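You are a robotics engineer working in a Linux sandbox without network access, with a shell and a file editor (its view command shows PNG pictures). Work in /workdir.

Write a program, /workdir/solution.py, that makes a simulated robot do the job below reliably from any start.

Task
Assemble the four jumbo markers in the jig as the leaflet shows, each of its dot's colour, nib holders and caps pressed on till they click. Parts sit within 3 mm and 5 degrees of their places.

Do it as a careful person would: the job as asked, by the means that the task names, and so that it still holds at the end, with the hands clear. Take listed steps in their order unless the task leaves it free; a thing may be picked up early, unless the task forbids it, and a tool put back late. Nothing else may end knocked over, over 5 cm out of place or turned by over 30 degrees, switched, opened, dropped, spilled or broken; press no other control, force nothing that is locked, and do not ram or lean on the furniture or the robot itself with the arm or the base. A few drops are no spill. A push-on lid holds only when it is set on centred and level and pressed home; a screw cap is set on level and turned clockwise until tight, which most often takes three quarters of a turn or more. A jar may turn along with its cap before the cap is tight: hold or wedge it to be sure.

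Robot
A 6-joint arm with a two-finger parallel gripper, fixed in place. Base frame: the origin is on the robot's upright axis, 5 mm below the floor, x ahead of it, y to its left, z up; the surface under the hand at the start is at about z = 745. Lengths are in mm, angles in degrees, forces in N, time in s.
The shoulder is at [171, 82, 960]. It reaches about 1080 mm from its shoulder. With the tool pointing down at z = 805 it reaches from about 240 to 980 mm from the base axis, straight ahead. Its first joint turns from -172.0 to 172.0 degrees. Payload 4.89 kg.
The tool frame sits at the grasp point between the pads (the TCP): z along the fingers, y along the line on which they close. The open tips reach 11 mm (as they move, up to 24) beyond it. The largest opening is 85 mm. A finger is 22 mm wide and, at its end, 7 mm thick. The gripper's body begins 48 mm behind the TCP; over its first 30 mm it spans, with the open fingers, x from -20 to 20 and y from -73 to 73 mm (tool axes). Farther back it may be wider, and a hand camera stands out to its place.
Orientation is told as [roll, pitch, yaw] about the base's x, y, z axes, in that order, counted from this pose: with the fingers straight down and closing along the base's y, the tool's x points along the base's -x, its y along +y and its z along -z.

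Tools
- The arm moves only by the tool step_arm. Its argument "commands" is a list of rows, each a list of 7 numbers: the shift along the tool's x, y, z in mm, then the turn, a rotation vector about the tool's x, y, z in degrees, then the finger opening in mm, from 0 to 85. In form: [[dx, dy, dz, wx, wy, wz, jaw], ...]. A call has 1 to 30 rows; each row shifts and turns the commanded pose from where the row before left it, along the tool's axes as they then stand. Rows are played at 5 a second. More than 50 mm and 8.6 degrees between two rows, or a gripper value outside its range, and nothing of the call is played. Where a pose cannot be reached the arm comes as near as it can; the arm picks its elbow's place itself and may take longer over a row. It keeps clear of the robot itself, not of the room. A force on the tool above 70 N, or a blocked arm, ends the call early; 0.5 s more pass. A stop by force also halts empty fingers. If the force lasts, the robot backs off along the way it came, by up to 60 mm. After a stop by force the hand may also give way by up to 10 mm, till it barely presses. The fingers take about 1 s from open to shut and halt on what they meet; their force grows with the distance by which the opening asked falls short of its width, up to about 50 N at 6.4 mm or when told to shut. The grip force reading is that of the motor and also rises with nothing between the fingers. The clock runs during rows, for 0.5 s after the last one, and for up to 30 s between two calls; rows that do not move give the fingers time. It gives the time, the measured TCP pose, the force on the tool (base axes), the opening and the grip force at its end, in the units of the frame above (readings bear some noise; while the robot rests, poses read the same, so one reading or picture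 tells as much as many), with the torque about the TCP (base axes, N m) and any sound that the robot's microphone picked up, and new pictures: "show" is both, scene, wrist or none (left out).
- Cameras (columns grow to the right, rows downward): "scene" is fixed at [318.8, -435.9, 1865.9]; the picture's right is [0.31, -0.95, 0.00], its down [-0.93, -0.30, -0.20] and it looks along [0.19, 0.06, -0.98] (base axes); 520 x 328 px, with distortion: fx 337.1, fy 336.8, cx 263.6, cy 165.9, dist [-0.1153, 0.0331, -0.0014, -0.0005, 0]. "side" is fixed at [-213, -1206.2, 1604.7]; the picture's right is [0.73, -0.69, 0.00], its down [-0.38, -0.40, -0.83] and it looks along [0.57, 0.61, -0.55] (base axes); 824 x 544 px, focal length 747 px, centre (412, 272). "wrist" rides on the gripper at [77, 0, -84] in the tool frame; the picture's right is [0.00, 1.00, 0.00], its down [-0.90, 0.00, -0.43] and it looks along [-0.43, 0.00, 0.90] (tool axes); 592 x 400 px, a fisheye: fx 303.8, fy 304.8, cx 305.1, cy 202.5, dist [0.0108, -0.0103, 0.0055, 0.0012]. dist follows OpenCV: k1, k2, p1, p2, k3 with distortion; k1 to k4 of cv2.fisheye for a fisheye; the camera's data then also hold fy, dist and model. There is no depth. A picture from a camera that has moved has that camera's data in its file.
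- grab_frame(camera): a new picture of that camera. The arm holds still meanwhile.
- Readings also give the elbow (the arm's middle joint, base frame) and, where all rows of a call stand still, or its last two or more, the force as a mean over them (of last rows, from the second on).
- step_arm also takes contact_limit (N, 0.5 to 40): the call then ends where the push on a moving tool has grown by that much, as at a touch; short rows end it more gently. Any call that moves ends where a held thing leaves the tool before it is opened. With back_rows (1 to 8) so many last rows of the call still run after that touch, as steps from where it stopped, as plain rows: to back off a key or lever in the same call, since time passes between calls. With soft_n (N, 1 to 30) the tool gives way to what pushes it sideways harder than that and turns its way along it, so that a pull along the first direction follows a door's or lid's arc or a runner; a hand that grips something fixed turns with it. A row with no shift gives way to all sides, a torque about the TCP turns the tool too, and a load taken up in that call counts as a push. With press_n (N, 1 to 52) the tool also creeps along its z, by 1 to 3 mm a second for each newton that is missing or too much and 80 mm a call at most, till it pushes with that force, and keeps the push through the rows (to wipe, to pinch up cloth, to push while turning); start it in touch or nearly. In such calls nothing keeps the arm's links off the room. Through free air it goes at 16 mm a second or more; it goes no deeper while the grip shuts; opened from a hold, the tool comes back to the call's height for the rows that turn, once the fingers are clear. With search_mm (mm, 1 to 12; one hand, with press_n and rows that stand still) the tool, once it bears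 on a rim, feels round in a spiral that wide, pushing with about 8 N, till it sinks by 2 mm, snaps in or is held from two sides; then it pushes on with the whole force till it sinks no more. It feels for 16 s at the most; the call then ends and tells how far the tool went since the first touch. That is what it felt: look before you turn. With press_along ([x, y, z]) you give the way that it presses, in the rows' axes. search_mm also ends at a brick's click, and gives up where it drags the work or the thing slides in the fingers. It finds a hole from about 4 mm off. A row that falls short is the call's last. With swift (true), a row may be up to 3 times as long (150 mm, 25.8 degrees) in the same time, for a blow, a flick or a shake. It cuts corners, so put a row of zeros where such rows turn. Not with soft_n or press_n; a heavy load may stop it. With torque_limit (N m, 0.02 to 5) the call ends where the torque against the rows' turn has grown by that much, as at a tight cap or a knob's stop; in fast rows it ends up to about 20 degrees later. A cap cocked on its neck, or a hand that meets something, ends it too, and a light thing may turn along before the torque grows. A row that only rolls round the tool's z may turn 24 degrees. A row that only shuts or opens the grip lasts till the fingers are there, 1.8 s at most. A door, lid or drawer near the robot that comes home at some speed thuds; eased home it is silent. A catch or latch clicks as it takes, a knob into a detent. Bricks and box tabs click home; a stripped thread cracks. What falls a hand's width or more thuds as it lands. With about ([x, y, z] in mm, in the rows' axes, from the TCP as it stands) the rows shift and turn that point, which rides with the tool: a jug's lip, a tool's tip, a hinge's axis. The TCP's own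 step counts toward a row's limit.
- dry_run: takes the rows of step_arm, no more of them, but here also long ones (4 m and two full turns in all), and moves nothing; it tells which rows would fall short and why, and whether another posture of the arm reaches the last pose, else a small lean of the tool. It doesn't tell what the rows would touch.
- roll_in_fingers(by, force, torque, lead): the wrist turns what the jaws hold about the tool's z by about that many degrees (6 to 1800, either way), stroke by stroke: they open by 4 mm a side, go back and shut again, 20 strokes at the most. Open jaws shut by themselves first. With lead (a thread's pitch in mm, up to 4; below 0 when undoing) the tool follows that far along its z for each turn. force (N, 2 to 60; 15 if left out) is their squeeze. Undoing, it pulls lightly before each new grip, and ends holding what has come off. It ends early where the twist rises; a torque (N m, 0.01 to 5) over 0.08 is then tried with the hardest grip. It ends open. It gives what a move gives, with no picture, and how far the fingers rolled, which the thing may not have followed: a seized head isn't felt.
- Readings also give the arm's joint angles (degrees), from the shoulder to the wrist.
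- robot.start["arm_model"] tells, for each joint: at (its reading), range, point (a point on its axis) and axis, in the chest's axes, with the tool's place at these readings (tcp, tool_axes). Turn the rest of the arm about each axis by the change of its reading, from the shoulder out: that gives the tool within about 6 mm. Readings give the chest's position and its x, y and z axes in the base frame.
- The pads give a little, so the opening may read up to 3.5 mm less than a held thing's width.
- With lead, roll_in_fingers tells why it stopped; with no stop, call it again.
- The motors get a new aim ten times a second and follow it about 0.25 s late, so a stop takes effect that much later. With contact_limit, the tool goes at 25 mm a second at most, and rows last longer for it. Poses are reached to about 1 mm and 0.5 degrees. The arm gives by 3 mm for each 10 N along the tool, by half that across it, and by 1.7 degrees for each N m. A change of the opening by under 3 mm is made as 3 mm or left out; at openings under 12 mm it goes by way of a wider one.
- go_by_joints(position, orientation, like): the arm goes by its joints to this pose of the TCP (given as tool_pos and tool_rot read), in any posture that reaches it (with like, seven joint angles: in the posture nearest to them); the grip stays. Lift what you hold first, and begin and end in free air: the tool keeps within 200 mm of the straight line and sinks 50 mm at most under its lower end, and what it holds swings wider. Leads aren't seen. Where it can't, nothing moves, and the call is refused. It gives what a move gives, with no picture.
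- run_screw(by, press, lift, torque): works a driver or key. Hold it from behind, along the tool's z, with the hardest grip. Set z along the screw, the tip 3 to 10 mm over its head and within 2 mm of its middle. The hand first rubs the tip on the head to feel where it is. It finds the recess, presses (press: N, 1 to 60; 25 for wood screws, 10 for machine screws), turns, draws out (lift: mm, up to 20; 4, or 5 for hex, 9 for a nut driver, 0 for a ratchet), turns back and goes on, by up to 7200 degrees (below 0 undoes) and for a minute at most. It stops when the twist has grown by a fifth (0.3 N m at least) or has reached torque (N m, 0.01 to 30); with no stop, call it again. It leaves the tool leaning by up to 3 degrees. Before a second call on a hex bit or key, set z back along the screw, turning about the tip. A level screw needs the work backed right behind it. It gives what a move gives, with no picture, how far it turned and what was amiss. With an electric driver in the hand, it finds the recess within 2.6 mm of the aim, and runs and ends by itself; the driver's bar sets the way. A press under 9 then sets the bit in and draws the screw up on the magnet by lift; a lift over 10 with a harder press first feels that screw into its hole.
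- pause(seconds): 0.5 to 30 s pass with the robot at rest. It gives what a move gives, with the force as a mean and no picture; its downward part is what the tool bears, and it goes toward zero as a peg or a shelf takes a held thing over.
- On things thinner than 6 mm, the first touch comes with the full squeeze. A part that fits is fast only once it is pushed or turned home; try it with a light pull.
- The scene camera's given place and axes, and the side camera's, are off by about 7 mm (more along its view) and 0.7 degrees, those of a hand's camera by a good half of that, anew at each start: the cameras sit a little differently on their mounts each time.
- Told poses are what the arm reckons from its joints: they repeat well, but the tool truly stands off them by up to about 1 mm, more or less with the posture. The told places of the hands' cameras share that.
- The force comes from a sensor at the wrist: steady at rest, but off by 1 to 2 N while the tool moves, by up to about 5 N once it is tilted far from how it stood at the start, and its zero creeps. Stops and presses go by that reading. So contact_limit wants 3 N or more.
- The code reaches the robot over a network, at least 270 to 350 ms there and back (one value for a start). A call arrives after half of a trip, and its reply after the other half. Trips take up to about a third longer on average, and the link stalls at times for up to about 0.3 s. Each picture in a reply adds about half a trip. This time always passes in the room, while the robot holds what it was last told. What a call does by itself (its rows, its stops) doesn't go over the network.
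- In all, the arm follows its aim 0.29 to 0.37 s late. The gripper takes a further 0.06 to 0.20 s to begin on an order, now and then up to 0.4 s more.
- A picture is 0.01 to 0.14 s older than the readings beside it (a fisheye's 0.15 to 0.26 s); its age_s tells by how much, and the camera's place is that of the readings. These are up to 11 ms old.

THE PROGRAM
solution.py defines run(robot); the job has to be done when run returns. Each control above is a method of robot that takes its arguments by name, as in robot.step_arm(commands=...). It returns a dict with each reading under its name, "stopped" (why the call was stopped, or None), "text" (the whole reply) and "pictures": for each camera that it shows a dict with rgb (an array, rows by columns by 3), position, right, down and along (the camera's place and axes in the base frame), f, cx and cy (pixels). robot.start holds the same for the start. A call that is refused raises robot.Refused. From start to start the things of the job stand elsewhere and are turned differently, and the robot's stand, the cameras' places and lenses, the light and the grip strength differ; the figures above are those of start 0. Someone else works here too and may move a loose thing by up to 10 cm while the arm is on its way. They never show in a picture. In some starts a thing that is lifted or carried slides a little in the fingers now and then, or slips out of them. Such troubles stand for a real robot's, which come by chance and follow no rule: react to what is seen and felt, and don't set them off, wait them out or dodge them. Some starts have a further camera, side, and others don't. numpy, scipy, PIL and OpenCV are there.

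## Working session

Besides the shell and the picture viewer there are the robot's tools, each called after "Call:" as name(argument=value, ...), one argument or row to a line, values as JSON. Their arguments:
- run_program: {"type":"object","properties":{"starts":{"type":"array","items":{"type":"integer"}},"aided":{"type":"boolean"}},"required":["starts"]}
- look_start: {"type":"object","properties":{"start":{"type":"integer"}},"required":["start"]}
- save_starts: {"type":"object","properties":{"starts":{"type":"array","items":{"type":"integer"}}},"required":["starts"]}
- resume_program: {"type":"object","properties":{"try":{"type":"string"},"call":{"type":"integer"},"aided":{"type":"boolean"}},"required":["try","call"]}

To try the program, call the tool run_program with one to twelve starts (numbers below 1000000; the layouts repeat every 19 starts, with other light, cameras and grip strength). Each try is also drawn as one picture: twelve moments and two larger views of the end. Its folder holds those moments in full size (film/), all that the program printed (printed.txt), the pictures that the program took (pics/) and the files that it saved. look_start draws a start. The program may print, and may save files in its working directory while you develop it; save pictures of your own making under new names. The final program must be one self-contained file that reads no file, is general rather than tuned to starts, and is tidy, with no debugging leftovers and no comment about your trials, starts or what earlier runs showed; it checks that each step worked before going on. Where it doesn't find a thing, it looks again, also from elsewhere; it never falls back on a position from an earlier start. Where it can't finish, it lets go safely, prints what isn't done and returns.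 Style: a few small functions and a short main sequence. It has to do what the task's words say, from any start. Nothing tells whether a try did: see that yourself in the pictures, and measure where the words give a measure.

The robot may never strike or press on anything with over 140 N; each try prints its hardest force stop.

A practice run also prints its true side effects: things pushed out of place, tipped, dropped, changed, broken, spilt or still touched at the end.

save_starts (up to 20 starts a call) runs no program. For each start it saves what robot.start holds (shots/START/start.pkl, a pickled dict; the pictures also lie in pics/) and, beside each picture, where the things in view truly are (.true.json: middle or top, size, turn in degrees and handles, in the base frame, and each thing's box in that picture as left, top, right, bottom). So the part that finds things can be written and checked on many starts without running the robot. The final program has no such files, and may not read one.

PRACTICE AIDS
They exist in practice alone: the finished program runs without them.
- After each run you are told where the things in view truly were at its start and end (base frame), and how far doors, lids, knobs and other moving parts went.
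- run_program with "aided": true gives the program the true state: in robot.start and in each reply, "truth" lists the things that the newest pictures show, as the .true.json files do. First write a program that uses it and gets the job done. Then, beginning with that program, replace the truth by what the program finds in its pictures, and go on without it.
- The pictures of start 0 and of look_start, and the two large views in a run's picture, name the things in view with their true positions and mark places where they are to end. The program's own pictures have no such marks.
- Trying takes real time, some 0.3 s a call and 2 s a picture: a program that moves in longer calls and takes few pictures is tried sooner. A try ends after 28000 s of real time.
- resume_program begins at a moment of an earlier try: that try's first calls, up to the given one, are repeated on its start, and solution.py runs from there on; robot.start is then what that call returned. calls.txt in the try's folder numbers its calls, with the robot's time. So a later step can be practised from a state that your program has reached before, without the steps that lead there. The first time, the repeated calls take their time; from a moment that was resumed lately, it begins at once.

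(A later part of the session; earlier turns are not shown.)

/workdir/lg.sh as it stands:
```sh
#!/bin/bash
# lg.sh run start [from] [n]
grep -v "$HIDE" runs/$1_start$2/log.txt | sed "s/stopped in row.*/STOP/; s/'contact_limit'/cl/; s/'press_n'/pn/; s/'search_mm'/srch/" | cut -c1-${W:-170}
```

```bash
cd /workdir && grep -h -i "mean" runs/00[3-8]*/{log,printed}.txt 2>/dev/null | head -3 | cut -c1-600; HIDE=XXX W=125 ./lg.sh 023 15 | awk '/insert (red|blue|black|green) (nib|cap)/{p=1} /FIT|sees/{p=0} p' | grep -v "pn: 2}" | sed 's/ op .*STOP//; s/ F \[[^]]*\]//' | head -60
```

```text
mean force: [0.26, -0.04, 0.19]
mean force: [0.47, 0.1, 7.85]
mean force: [-0.31, 0.48, 5.94]
  #214 insert red nib holder [ 577.  -287.4  850.4]
    #216 t587 1 {cl: 5} pos [577.2, -287.2, 858.4]
    #217 t589 3 {pn: 5} pos [577.0, -287.0, 857.6] op 24.8   
    #218 t591 6 {pn: 14} pos [576.7, -286.9, 856.4] T [0.03, 0.21, 0.04] op 24.8   
    #222 t597 1 {cl: 5} pos [578.5, -288.0, 856.2]
    #223 t598 3 {pn: 5} pos [578.3, -287.8, 856.0] op 24.8   
    #224 t600 6 {pn: 14} pos [577.6, -287.8, 855.8] T [0.04, 0.08, 0.07] op 24.8   
    #228 t606 1 {cl: 5} pos [579.5, -287.8, 859.0]
    #229 t608 3 {pn: 5} pos [579.4, -287.9, 859.0] op 24.8   
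    #230 t610 6 {pn: 14} pos [579.4, -288.0, 856.6] T [0.06, 0.34, 0.02] op 24.8   
    #234 t615 1 {cl: 5} pos [580.3, -287.2, 859.9]
    #235 t617 3 {pn: 5} pos [579.9, -288.1, 859.8] op 24.8   
    #236 t619 6 {pn: 14} pos [579.4, -288.0, 859.5] T [0.06, 0.3, -0.04] op 24.8   
    #240 t625 1 {cl: 5} pos [576.8, -287.2, 859.2]
    #241 t626 3 {pn: 5} pos [577.2, -288.2, 857.1] op 24.8   
    #242 t629 6 {pn: 14} pos [576.8, -287.6, 855.4] T [-0.02, 0.19, -0.02] op 24.8   
  #245 PUSH red nib holder 878.7
    #248 t642 2 {cl: 5} pos [593.5, -290.4, 883.2]
    #249 t644 8 {pn: 20} pos [594.7, -291.4, 881.0] op 20.0   
    #250 t647 8 {pn: 36} pos [594.7, -291.1, 876.3] op 21.5  snap 
   pushed True
  #308 insert blue nib holder [ 576.7 -234.5  850.4]
    #310 t816 1 {cl: 5} pos [576.7, -234.6, 858.7]
    #311 t818 3 {pn: 5} pos [576.6, -234.5, 858.7] op 24.5   
    #312 t820 6 {pn: 14} pos [576.0, -234.9, 857.0] T [0.02, 0.19, 0.04] op 24.5   
    #316 t826 1 {cl: 5} pos [578.1, -234.4, 858.7]
    #317 t827 3 {pn: 5} pos [578.0, -234.4, 856.6] op 24.5   
    #318 t829 6 {pn: 14} pos [577.6, -234.2, 855.6] T [0.03, 0.2, 0.07] op 24.5   
    #322 t835 1 {cl: 5} pos [577.5, -234.4, 856.0]
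    #323 t837 3 {pn: 5} pos [577.3, -234.3, 855.9] op 24.5   
    #324 t839 6 {pn: 14} pos [577.4, -234.5, 855.5] T [0.01, 0.36, 0.03] op 24.5   
    #328 t845 1 {cl: 5} pos [576.0, -233.9, 855.8]
    #329 t846 3 {pn: 5} pos [575.4, -234.1, 855.9] op 24.5   
    #330 t848 6 {pn: 14} pos [575.3, -233.9, 855.5] T [0.01, 0.11, 0.04] op 24.5   
    #334 t854 1 {cl: 5} pos [575.9, -234.1, 855.8]
    #335 t856 3 {pn: 5} pos [575.8, -234.0, 855.8] op 24.5   
    #336 t858 6 {pn: 14} pos [575.6, -234.1, 855.4] T [0.04, 0.29, -0.01] op 24.5   
  #339 PUSH blue nib holder 878.7
    #342 t871 2 {cl: 5} pos [591.5, -236.9, 883.5]
    #343 t874 8 {pn: 20} pos [593.0, -238.1, 881.7] op 19.5   
    #344 t877 8 {pn: 36} pos [592.9, -237.7, 876.5] op 20.5  snap 
   pushed True
  #359 insert black nib holder [ 574.6 -178.4  853.2]
    #361 t920 1 {cl: 5} pos [574.4, -178.5, 861.4]
    #362 t921 3 {pn: 5} pos [574.2, -178.3, 861.4] op 24.8   
    #363 t924 6 {pn: 14} pos [574.9, -178.1, 859.7] T [-0.02, 0.26, -0.11] op 24.8   
    #367 t929 1 {cl: 5} pos [573.8, -178.4, 862.1]
    #368 t931 3 {pn: 5} pos [573.6, -178.4, 862.0] op 24.8   
    #369 t933 6 {pn: 14} pos [573.8, -178.2, 860.9] T [0.02, 0.08, -0.08] op 24.8   
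    #373 t939 1 {cl: 5} pos [574.2, -177.1, 861.3]
    #374 t940 3 {pn: 5} pos [574.2, -177.1, 861.3] op 24.8   
    #375 t942 6 {pn: 14} pos [574.4, -177.7, 859.5] T [-0.04, 0.19, -0.1] op 24.8   
  #378 PUSH black nib holder 878.7
    #381 t955 2 {cl: 5} pos [591.3, -184.4, 886.5]
    #382 t958 8 {pn: 20} pos [591.4, -184.6, 882.2] op 20.0   
    #383 t961 8 {pn: 36} pos [592.1, -184.6, 876.8] op 17.5  snap 
   pushed True
  #427 insert red cap [ 576.4 -287.3  877.8]
    #429 t1078 1 {cl: 5} pos [576.2, -287.1, 878.9]
    #430 t1080 3 {pn: 5} pos [576.0, -287.0, 878.8] op 23.5   
```

```bash
cd /workdir && ls && wc -l src/* && cat src/10* src/20*
```

```text
base.py
build.sh
c1.py
cal0.pk
cal0.py
collect.py
d1.py
d2.py
d3.py
d4.py
dev.py
e1.py
e2.py
e3.py
e4.py
e5.py
ed.py
exp.py
expbody.py
exphead.py
h1.py
lay.pk
ld.py
lg.sh
m1.py
m2.py
m3.py
mont.py
o1.py
o2.py
o3.py
o4.py
o5.py
o6.py
pics
pk.py
runs
shots
solution.py
src
src_v1
st1.py
start0
t1.py
t2.py
t3.py
tb.sh
tr.py
v
   87 src/10_head.py
  135 src/20_arm.py
   87 src/30_view.py
   81 src/40_jig.py
  184 src/50_parts.py
  237 src/60_scene.py
  231 src/70_plan.py
  381 src/80_work.py
 1423 total
"""Assembles four jumbo markers in the jig: barrels, ink cores, nib holders, caps.

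Lengths are in mm and angles in degrees, in the robot's base frame unless said otherwise.
"""
import contextlib
import copy
import functools
import itertools
from dataclasses import astuple, dataclass, replace

import cv2
import numpy as np
from scipy.optimize import least_squares
from scipy.spatial.transform import Rotation

COLOURS = ("black", "blue", "red", "green")
UP = np.array([0.0, 0.0, 1.0])
TOOL_DOWN = np.diag([-1.0, 1.0, -1.0])
ROUGH_TABLE_Z = 742.0

# The kit's measures at scale 1; the scale of the kit at hand comes from the pitch of the jig's dots.
PITCH, DOT_RADIUS, DOT_TO_HOLE, JIG_HEIGHT = 52.0, 6.3, 24.0, 37.0
PLATE_LENGTH, JIG_EDGES, RACK_EDGES, RACK_HEIGHT, RACK_FLOOR = 219.0, (-11.0, 48.0), (-18.0, 72.0), 22.0, 5.0
LEAFLET_WIDTH, LEAFLET_HEIGHT, LEAFLET_LEAN = 410.0, 290.0, 25.0
TABLE_FRONT, WALL_DISTANCE = 330.0, 440.0      # from the jig's dots
WHOLE_TABLE = (400, 660)                        # ahead of and beside the jig
LEAST_MATCH = 0.3


class Trouble(Exception):
    """A step did not work out."""


# ---------------------------------------------------------------- geometry

def unit(v):
    return v / np.linalg.norm(v, axis=-1, keepdims=True)


def turn(vector):
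    """The rotation matrix of a rotation vector."""
    return Rotation.from_rotvec(vector, degrees=True).as_matrix()


def turn_of(matrix):
    """The rotation vector of a rotation matrix."""
    return Rotation.from_matrix(matrix).as_rotvec(degrees=True)


def heading(yaw):
    angle = np.radians(yaw)
    return np.stack([np.cos(angle), np.sin(angle), 0 * angle], -1)


def yaw_of(v):
    return np.degrees(np.arctan2(v[..., 1], v[..., 0]))


def wrap(angle):
    return (angle + 180.0) % 360.0 - 180.0


def dot(a, b):
    return (a * b).sum(-1)


def angle_between(a, b):
    return np.degrees(np.arccos(np.clip(dot(a, b), -1.0, 1.0)))


def blend(a, b, angle):
    """The unit vector `a` turned by `angle` toward the unit vector `b`, which is at right angles to it."""
    angle = np.radians(angle)[..., None]
    return np.cos(angle) * a + np.sin(angle) * b


def pointing(yaw, pitch=0.0, roll=0.0):
    """The tool's axes when it points down, faces `yaw`, and is pitched forward and rolled from there."""
    return turn(yaw * UP) @ turn([0, -pitch, 0]) @ turn([roll, 0, 0]) @ TOOL_DOWN


def across(axis):
    """Two unit vectors at right angles to `axis`; the first is level."""
    first = np.cross(UP, axis)
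    first = unit(first) if first @ first > 1e-8 else heading(0)
    return first, np.cross(axis, first)


# ---------------------------------------------------------------- the arm

SHOULDER = np.array([60.0, 0.0, 960.0])
UPPER_ARM, FOREARM, WRIST_OFFSET, WRIST_LINK, HAND_LENGTH = 425.0, 392.0, 134.0, 100.0, 242.0
JOINT_LIMITS = np.array([[-150, -25, 14, -50, 23, -169], [160, 110, 150, 255, 144, 169]])
MAST = ((25, 40, 50), (-107, -113, -125))       # by the second joint: where the first meets the stand's mast
PAD_HALF_WIDTH, PAD_LENGTH, WRIST_RADIUS = 11.0, 37.0, 62.0


def tip_at(opening):
    """How far the fingertips reach beyond the TCP."""
    return float(np.interp(opening, [25, 40, 50, 70, 85], [24, 22.7, 21, 16.5, 11]))


def joints_of(p, R):
    """The six joint angles at tool poses, with the elbow up."""
    x, z = R[..., 0], R[..., 2]
    wrist = p - HAND_LENGTH * z - SHOULDER
    span = np.maximum(np.hypot(wrist[..., 0], wrist[..., 1]), WRIST_OFFSET)
    base = yaw_of(wrist) - np.degrees(np.arcsin(WRIST_OFFSET / span))
    out, left = heading(base), heading(base + 90)
    link = unit(np.cross(z, left) + 1e-9)
    reach, rise = dot(wrist - WRIST_LINK * link, out), wrist[..., 2] - WRIST_LINK * link[..., 2]
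    bend = np.arccos(np.clip((reach ** 2 + rise ** 2 - UPPER_ARM ** 2 - FOREARM ** 2)
                             / (2 * UPPER_ARM * FOREARM), -1, 1))
    lift = np.arctan2(reach, rise) - np.arctan2(FOREARM * np.sin(bend), UPPER_ARM + FOREARM * np.cos(bend))
    pitch = lift + bend + np.arctan2(link[..., 2], dot(link, out))
    roll = np.arctan2(dot(np.cross(x, link), z), -dot(link, x))
    return np.stack([base, *np.degrees([lift, bend, pitch]), angle_between(z, left), np.degrees(roll)], -1)


def arm_at(joints):
    """For joint angles: the tool's place and axes, and points along the wrist."""
    base, lift, bend, pitch, swing, roll = joints.T
    out, left = heading(base), heading(base + 90)
    inner = SHOULDER + UPPER_ARM * blend(UP, out, lift) + FOREARM * blend(UP, out, lift + bend) + WRIST_OFFSET * left
    link = blend(out, UP, pitch - lift - bend)
    z = blend(left, np.cross(left, link), swing)
    x = blend(-link, np.cross(link, z), roll)
    wrist = inner + WRIST_LINK * link
    points = np.stack([wrist, wrist + 20 * link, inner + 25 * left, inner - 60 * left, inner - 140 * left], -2)
    return wrist + HAND_LENGTH * z, np.stack([x, np.cross(z, x), z], -1), points


def reachable(p, R, spare=2.0):
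    """Which tool poses the arm takes with `spare` degrees left at every joint."""
    joints = joints_of(p, R)
    inner = arm_at(joints)[2][..., 2, :] - SHOULDER
    return (((joints > JOINT_LIMITS[0] + spare) & (joints < JOINT_LIMITS[1] - spare)).all(-1)
            & (joints[..., 0] > np.interp(joints[..., 1], *MAST) + spare / 2)
            & (R[..., 2, 2] < -0.27 - spare / 60)
            & (np.hypot(inner[..., 0], inner[..., 1]) > 220 + 5 * spare)
            & (np.hypot(p[..., 0], p[..., 1]) > 290 + 5 * spare))


def poses_between(start, end, step=45.0):
    """Poses from `start` (left out) to `end`, a row apart: by the joints, or straight if the tool hardly turns."""
    (p0, R0), (p1, R1) = start, end
    turning = turn_of(R1 @ R0.T)

    def poses(count):
        t = np.linspace(0, 1, count + 1)[:, None]
        if np.linalg.norm(turning) < 6:
            return p0 + t * (p1 - p0), turn(t * turning) @ R0
        return arm_at((1 - t) * joints_of(*start) + t * joints_of(*end))[:2]

    p, R = poses(20)
    longest = max(np.linalg.norm(np.diff(p, axis=0), axis=1).max() / step,
                  np.linalg.norm(turn_of(R[1:] @ R[:-1].transpose(0, 2, 1)), axis=1).max() / 8.2)
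    p, R = poses(int(20 * longest) + 1)
    return p[1:], R[1:]


class Arm:
    """Moves the tool through poses of the base frame and keeps the last readings."""

    def __init__(self, robot):
        self.robot, self.jaw, self.clicked = robot, 85.0, False
        self.read(robot.start)
        self.aim = self.pose

    def read(self, reply):
        self.pose = (np.array(reply["tool_pos"], float),
                     Rotation.from_euler("xyz", reply["tool_rot"], degrees=True).as_matrix() @ TOOL_DOWN)
        self.wrench = np.array([reply["wrist_force"], np.multiply(reply["wrist_torque"], 1000)])
        self.opening, self.stopped, self.pictures = reply["opening"], reply["stopped"], reply["pictures"]
        self.clicked |= any(sound in str(reply.get("heard")) for sound in ("snap", "click"))

    @property
    def height(self):
        return self.pose[0][2]

    def play(self, rows, aim, **options):
        """One call; `aim` is the pose that its rows lead to. Tells whether the tool got there."""
        try:
            self.read(self.robot.step_arm(commands=np.asarray(rows, float).tolist(), **options))
        except self.robot.Refused as refusal:
            raise Trouble(f"a move was refused ({refusal})") from refusal
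        astray = np.linalg.norm(self.pose[0] - aim[0]) > 6 or np.linalg.norm(turn_of(self.pose[1] @ aim[1].T)) > 3
        self.aim = self.pose if self.stopped or astray else aim
        return not self.stopped and not astray

    def move(self, *waypoints, step=45.0, **options):
        """Goes through the waypoints, with a short rest at each; tells whether the last one was reached."""
        path = []
        for start, end in zip((self.aim,) + waypoints, waypoints):
            path += [start] * bool(path) + list(zip(*poses_between(start, end, step)))
        for first in range(0, len(path), 30):
            part = path[first:first + 30]
            rows = [[*(R0.T @ (p1 - p0)), *turn_of(R0.T @ R1), self.jaw]
                    for (p0, R0), (p1, R1) in zip([self.aim] + part, part)]
            if not self.play(rows, part[-1], **options):
                return False
        return True

    def shift(self, by, **options):
        return self.move((self.aim[0] + by, self.aim[1]), **options)

    def wait(self, rows=1, **options):
        self.play([[0, 0, 0, 0, 0, 0, self.jaw]] * rows, self.aim, **options)

    def settle(self, rows=1, **options):
        """Stands still, and counts further moves from where the tool has come to rest."""
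        self.wait(rows, **options)
        self.aim = self.pose

    def grip(self, opening):
        self.jaw = float(np.clip(opening, 0, 85))
        self.wait()

    def press(self, force, rows, **options):
        """Pushes straight down."""
        self.settle(rows, press_n=force, press_along=(-UP @ self.aim[1]).tolist(), **options)
```

```bash
cd /workdir && cat src/80*
```

```text
# ---------------------------------------------------------------- looking

def travel(arm, scene, goal, opening=None, load=np.zeros((0, 4))):
    """Goes to the goal by a free way, and sets the fingers to `opening` once they are in the open."""
    spheres = np.r_[hand_spheres(arm.opening), hand_spheres(arm.opening if opening is None else opening), load]
    way = find_way(scene, arm.aim, goal, spheres)
    if opening not in (None, arm.jaw) and lowest(arm.aim, spheres) < scene.table + 40 and len(way) > 1:
        arm.move(way.pop(0))
    arm.jaw = arm.jaw if opening is None else opening
    if not arm.move(*way):
        raise Trouble(f"a move was cut short ({arm.stopped})")


class Eyes:
    """Takes the wrist camera round and keeps the scene up to date."""

    def __init__(self, arm):
        self.arm, self.mount, self.scene = arm, np.zeros(6), None

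    def picture(self):
        self.arm.settle(show="wrist")
        return View(self.arm.pictures["wrist"], self.arm.pose, self.arm.opening, self.mount)

    def look(self, target, toward, distance, part=None):
        """A list with the picture of the target, or an empty one if the camera can't get there."""
        pose = viewpoint(self.scene, target, toward, distance, part)
        if pose is None:
            return []
        travel(self.arm, self.scene, pose, 85)
        return [self.picture()]

    def find_jig(self):
        for reach, bearing in itertools.product((560, 680), (-20, 20, -60, 60)):
            self.arm.move((reach * heading(bearing) + UP * (ROUGH_TABLE_Z + 300), pointing(bearing, 15)))
            if jig := spot_jig(self.picture()):
                return jig
        raise Trouble("the jig wasn't found")

    def calibrate(self, jig):
        """Looks at the jig's dots from all sides to learn the camera's mount; gives the pictures."""
        views = []
        for yaw, pitch, roll, distance in ((0, 0, 0, 300), (90, 0, 0, 260), (0, 0, 25, 270), (0, 25, 0, 300),
                                           (0, 0, -25, 270), (-90, 0, 0, 260), (0, -20, 0, 260), (0, 0, 0, 230)):
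            R = pointing(jig.yaw + yaw, pitch, roll)
            p = jig.middle - R @ (CAMERA + distance * SIGHT)
            if reachable(p, R) and self.arm.move((p, R)):
                views.append(self.picture())
        self.mount, jig = fit_mount(views, jig)
        self.scene = Scene(jig)
        return views

    def survey(self, aside=0.0):
        """Pictures of the whole table, from high up."""
        jig, views = self.scene.jig, []
        for ahead, left in ((-80, 0), (-80, 260), (-80, 520), (200, 480), (200, 240),
                            (200, 0), (200, -240), (200, -480), (-80, -520), (-80, -260)):
            target = jig.middle + jig.axes @ [ahead, left + aside, -JIG_HEIGHT]
            views += self.look(target, UP - heading(yaw_of(target)) * (0.6 if ahead > 0 else 0.15), 420)
        return views

    def explore(self):
        """Finds the jig, the leaflet, the parts and the rack."""
        views = self.calibrate(self.find_jig())
        scene, jig = self.scene, self.scene.jig
        wall = scene.tall
        scene.tall = wall + scene.layer(100) + leaflet_blocks(jig, jig.middle + 200 * heading(jig.yaw), jig.yaw, 500)
        self.arm.shift(120 * UP)
        views += self.survey()
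        scene.tall = wall + find_leaflet(views, jig)
        scene.detect(views, jig.middle, WHOLE_TABLE)
        if scene.missing():
            scene.loose.clear()
            scene.detect(views + self.survey(aside=120), jig.middle, WHOLE_TABLE)
        scene.add_rack()

    def search(self, name):
        """Looks for a part that isn't where it was: first round its last place, then everywhere."""
        scene = self.scene
        if name in scene.last_seen:
            middle = np.r_[scene.last_seen.pop(name)[:2], scene.table]
            views = [view for turned in (0, 110, -110)
                     for view in self.look(middle, UP - 0.55 * heading(yaw_of(middle) + turned), 380)]
            scene.update(views, middle, (220, 220))
        for aside in (0, 120):
            if name not in scene.loose:
                scene.update(self.survey(aside), scene.jig.middle, WHOLE_TABLE)

    def close_views(self, part):
        """Two pictures of the part: of a cap's ends, or else of its sides."""
        if part.upright:
            ways = -0.75 * heading(yaw_of(part.foot) + np.array([50, -50]))
        elif part.kind.name == "cap":
            ways = np.outer([1.3, -1.3], part.axis)
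        else:
            ways = np.outer([0.7, -0.7], across(part.axis)[0])
        return [view for way in ways for view in self.look(part.heart, UP + way, 220, part)]

    def inspect(self, name):
        """The loose part as close pictures show it, and those pictures."""
        scene = self.scene
        for _ in range(4):
            for lost in sorted({name, *scene.last_seen}):
                if lost not in scene.loose and lost not in scene.built:
                    self.search(lost)
            if name not in scene.loose:
                break
            expected = scene.loose[name]
            views = self.close_views(expected)
            scene.forget(expected)
            if part := scene.identify(expected.kind, expected.colour, expected.heart, views):
                scene.loose[name] = part
            scene.refresh(views, within=330)
            if part and np.linalg.norm(part.heart - expected.heart) < 12 and abs(part.axis @ expected.axis) > 0.85:
                if part.kind.name == "cap":
                    part = scene.loose[name] = right_way_round(part, scene.views_of(part, views), scene.felt.get(name))
                return part, views
        raise Trouble(f"the {name} can't be found")

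    def sees(self, seated):
        """Whether the part shows on its marker."""
        for turned in (10, -35):
            toward = UP - 1.3 * heading(self.scene.jig.yaw + turned)
            views = self.look(seated.at(seated.kind.body[1]), toward, 220)
            if views and fit_part(seated, views, seated.foot[2] - 2, (1.5, 3, 0, 0)).match > LEAST_MATCH:
                return True
        return False


# ---------------------------------------------------------------- handling

class Hand:
    """Takes, lays down and fits the parts."""

    def __init__(self, arm, eyes):
        self.arm, self.eyes, self.scene = arm, eyes, eyes.scene
        self.held = None        # the part as it was taken, and the stance

    def carry(self, goal):
        part, stance = self.held
        travel(self.arm, self.scene, goal, load=stance.grasp.spheres(part.kind))
        self.check_grip()

    def check_grip(self):
        part, stance = self.held
        if abs(self.arm.opening - stance.grasp.width) > 4:
            raise Trouble(f"the {part.name} slipped")

    def take(self, part, stance, views):
        """Has a last look at the part from just above, grips it and lifts it."""
        arm, scene = self.arm, self.scene
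        p, R = stance.pose(part)
        rise = block_of(part).top + 14 - lowest((p, R), hand_spheres(stance.opening))
        travel(arm, scene, (p + rise * UP, R), stance.opening)
        view = self.eyes.picture()
        now = scene.refit(part, [view])
        if now and (now.match < 0.4 * part.match or np.linalg.norm(now.heart - part.heart) > 4):
            raise Trouble(f"the {part.name} isn't where it was")
        part = scene.refit(part, views + [view])
        p, R = stance.pose(part)
        arm.move((np.r_[p[:2], arm.height], R))
        if not arm.move((p, R), contact_limit=8) and arm.height > p[2] + 2:
            raise Trouble(f"the fingers met something on their way to the {part.name}")
        arm.grip(0)
        if abs(arm.opening - stance.grasp.width) > 3.5:
            arm.grip(stance.opening)
            raise Trouble(f"the fingers didn't close on the {part.name}")
        self.held = part, stance
        scene.forget(part)
        arm.shift(UP * (part.sunk + 15), step=10)

    def release(self, opening, part):
        """Opens the fingers and draws them up over the part."""
        arm, self.held = self.arm, None
        arm.grip(opening)
        arm.shift(UP * max(block_of(part).top + 20 - lowest(arm.aim, hand_spheres(opening)), 10), step=20)

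    def lay(self, laid, stance):
        p, R = stance.pose(laid)
        self.carry((p + (laid.sunk + 15) * UP, R))
        self.arm.move((p - UP, R), contact_limit=5)
        self.release(stance.opening, laid)
        self.scene.loose[laid.name] = laid

    def roll(self, part, pose, stroke):
        """Rolls the part a little way under the closed fingertips."""
        arm = self.arm
        travel(arm, self.scene, (pose[0] + 20 * UP, pose[1]), 0)
        arm.settle()
        arm.move((pose[0] - 4 * UP, pose[1]), contact_limit=4)
        if abs(arm.height - pose[0][2]) < 3.5:
            arm.press(5, 4)
            arm.shift(stroke, step=3, press_n=5)
            self.scene.loose[part.name] = replace(part, foot=part.foot + stroke / 2)
        arm.settle()
        arm.shift(30 * UP, step=10)

    def bring_within_reach(self, name, foresee=False):
        """Moves the part into the open until one grasp can take and seat it; gives part, plan and pictures."""
        for _ in range(6):
            part, views = self.eyes.inspect(name)
            for way in part.both_ways() if part.kind.name == "ink core" and not part.sunk else [part]:
                if plan := direct_plan(self.scene.foreseen(way) if foresee else self.scene, way):
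                    return way, plan, views
            if staging := staging_plan(self.scene, part):
                pick, leave, laid = staging
                self.take(part, pick, views)
                self.lay(laid, leave)
            elif rolling := rolling_plan(self.scene, part):
                self.roll(part, *rolling)
            else:
                break
        raise Trouble(f"the {name} lies where it can't be gripped")

    def sink_in(self, seated, p, R):
        """Lowers a barrel or an ink core into its hole, feeling for the way in if it bears on the rim."""
        arm = self.arm
        depth = p[2] + max(seated.foot[2] + seated.sunk + 2 - lowest((p, R), hand_spheres(arm.opening)), -0.5)
        for feel in (False, False, True, False, True, False):
            if feel:
                arm.press(10, 5, search_mm=5)
            else:
                arm.shift(UP * (depth - arm.aim[0][2]), contact_limit=7)
            self.check_grip()
            if arm.height < depth + (3 if feel else 14):
                return
        raise Trouble(f"the {seated.name} doesn't go in")

    def set_on(self, seated, p, R):
        """Lowers a nib holder or a cap onto its marker. Where it bears on a rim, the torque tells the way in."""
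        arm, (part, stance), over = self.arm, self.held, p.copy()
        for last in [False] * 5 + [True]:
            arm.settle(3)
            idle = arm.wrench
            arm.move((over - 2 * UP, R), contact_limit=5)
            self.check_grip()
            if arm.height > p[2] + 22:
                self.scene.felt[part.name] = -part.axis
                break
            arm.press(5, 3)
            first_touch = arm.height
            arm.press(14, 6)
            force, torque = arm.wrench - idle
            touch = np.cross(UP, torque - np.cross(R @ stance.grasp.foot, force)) / max(force[2], 8)
            entered = first_touch - arm.height > 1.3 and np.linalg.norm(touch) < 7.5
            if arm.clicked or entered or arm.height < p[2] + (12 if last else 5):
                return arm.press(2, 5)
            arm.shift(8 * UP, step=4)
            over += 0.12 * touch / max(np.linalg.norm(touch) / 15, 1)
            arm.shift((over - arm.aim[0]) * [1, 1, 0])
        raise Trouble(f"the {seated.name} doesn't go on")

    def push_home(self, seated):
        """Presses on the part from above with the fingertips; tells whether it is there, and home."""
        arm, kind = self.arm, seated.kind
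        opening, shoulder = (2 * kind.white[0][2] + 1.5, kind.body[1]) if kind.name == "nib holder" else (0, kind.length)
        p = seated.at(shoulder + tip_at(opening))
        for turned in (0, 90):
            R = pointing(self.scene.jig.yaw + turned)
            travel(arm, self.scene, (p + UP * (kind.length - shoulder + 22), R), opening)
            arm.settle()
            arm.clicked = False
            if touched := not arm.move((p - 5 * UP, R), contact_limit=5):
                for force in (20, 36, 52) if kind.clicks else (12,):
                    if not arm.clicked:
                        arm.press(force, 8)
                if kind.clicks and not arm.clicked:
                    arm.shift(-3 * UP, step=1)
                arm.press(2, 5)
            home = arm.clicked or abs(arm.height - p[2]) < 2.5 and (turned > 0 or not kind.clicks)
            self.release(40, seated)
            if home or not touched:
                return home
        return False

    def place(self, seated):
        """Takes the part from the table and puts it on its marker."""
        arm, scene = self.arm, self.scene
        part, (pick, place), views = self.bring_within_reach(seated.name)
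        self.take(part, pick, views)
        p, R = place.pose(seated)
        under = [block_of(other).top for other in scene.built.values() if other.colour == seated.colour]
        self.carry((p + UP * (max([scene.jig.middle[2], *under]) + 12 - seated.foot[2]), R))
        arm.clicked = False
        (self.set_on if seated.kind.clicks else self.sink_in)(seated, p, R)
        self.release(place.opening, seated)

    def fit(self, kind, colour):
        """Gets the part onto its marker, presses it home and makes sure that it is."""
        scene, seated = self.scene, self.scene.seated(kind, colour)
        self.arm.clicked = False
        if seated.name in scene.loose or not self.eyes.sees(seated):
            self.place(seated)
        scene.built[seated.name] = seated
        home = (self.arm.clicked or not kind.clicks) and self.eyes.sees(seated)
        if not home and not self.push_home(seated):
            scene.forget(scene.built.pop(seated.name))
            raise Trouble(f"the {seated.name} isn't home")

    def recover(self):
        """After trouble: puts a part that is still held back where it was, and leaves the hand in the open."""
        arm = self.arm
        arm.settle()
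        arm.shift(25 * UP, step=10)
        if self.held and arm.opening < 5:
            self.scene.last_seen[self.held[0].name], self.held = arm.pose[0], None
        if self.held:
            self.lay(*self.held)


# ---------------------------------------------------------------- the job

def attempt(hand, action, *arguments):
    """Tells whether the action worked; if not, says why and leaves the hand ready."""
    try:
        action(*arguments)
        return True
    except Trouble as trouble:
        print(trouble)
    for _ in range(3):
        with contextlib.suppress(Trouble):
            hand.recover()
            return False
    raise Trouble("the hand can't be freed")


def clear_awkward_parts(hand):
    """Moves nib holders and caps into the open that couldn't be taken once the markers stand in the jig."""
    scene = hand.scene
    for part in list(scene.loose.values()):
        ways = part.both_ways() if part.kind.name == "cap" else [part]
        if part.kind.clicks and not all(direct_plan(scene.foreseen(part), way) for way in ways):
            attempt(hand, hand.bring_within_reach, part.name, True)


def do_step(hand, kind, colours):
    """Fits the parts of one kind, the easiest first; gives the colours for which that worked."""
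    scene, failures = hand.scene, dict.fromkeys(colours, 0)

    def difficulty(colour):
        part = scene.loose.get(f"{colour} {kind.name}")
        plan = part and direct_plan(scene, part)
        return failures[colour], plan[0].cost if plan else 100

    done = []
    while todo := [colour for colour in colours if colour not in done and failures[colour] < 5]:
        colour = min(todo, key=difficulty)
        if attempt(hand, hand.fit, kind, colour):
            done.append(colour)
        else:
            failures[colour] += 1
    return done


def assemble(eyes):
    """Does the leaflet's steps; gives the colours of the markers that stand finished in the jig."""
    eyes.explore()
    hand, scene, colours = Hand(eyes.arm, eyes), eyes.scene, COLOURS
    for kind in scene.kinds:
        if not kind.clicks:
            clear_awkward_parts(hand)
        colours = do_step(hand, kind, colours)
    return [colour for colour in colours if eyes.sees(scene.built[f"{colour} cap"])]


def withdraw(arm):
    """Lets go and lifts the hand clear of everything."""
    arm.grip(85)
    arm.shift(UP * max(ROUGH_TABLE_Z + 300 - arm.height, 0))


def run(robot):
    arm, finished = Arm(robot), []
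    try:
        finished = assemble(Eyes(arm))
    except Trouble as trouble:
        print(trouble)
    withdraw(arm)
    for colour in COLOURS:
        print(f"the {colour} marker is {'finished' if colour in finished else 'NOT finished'}")
```

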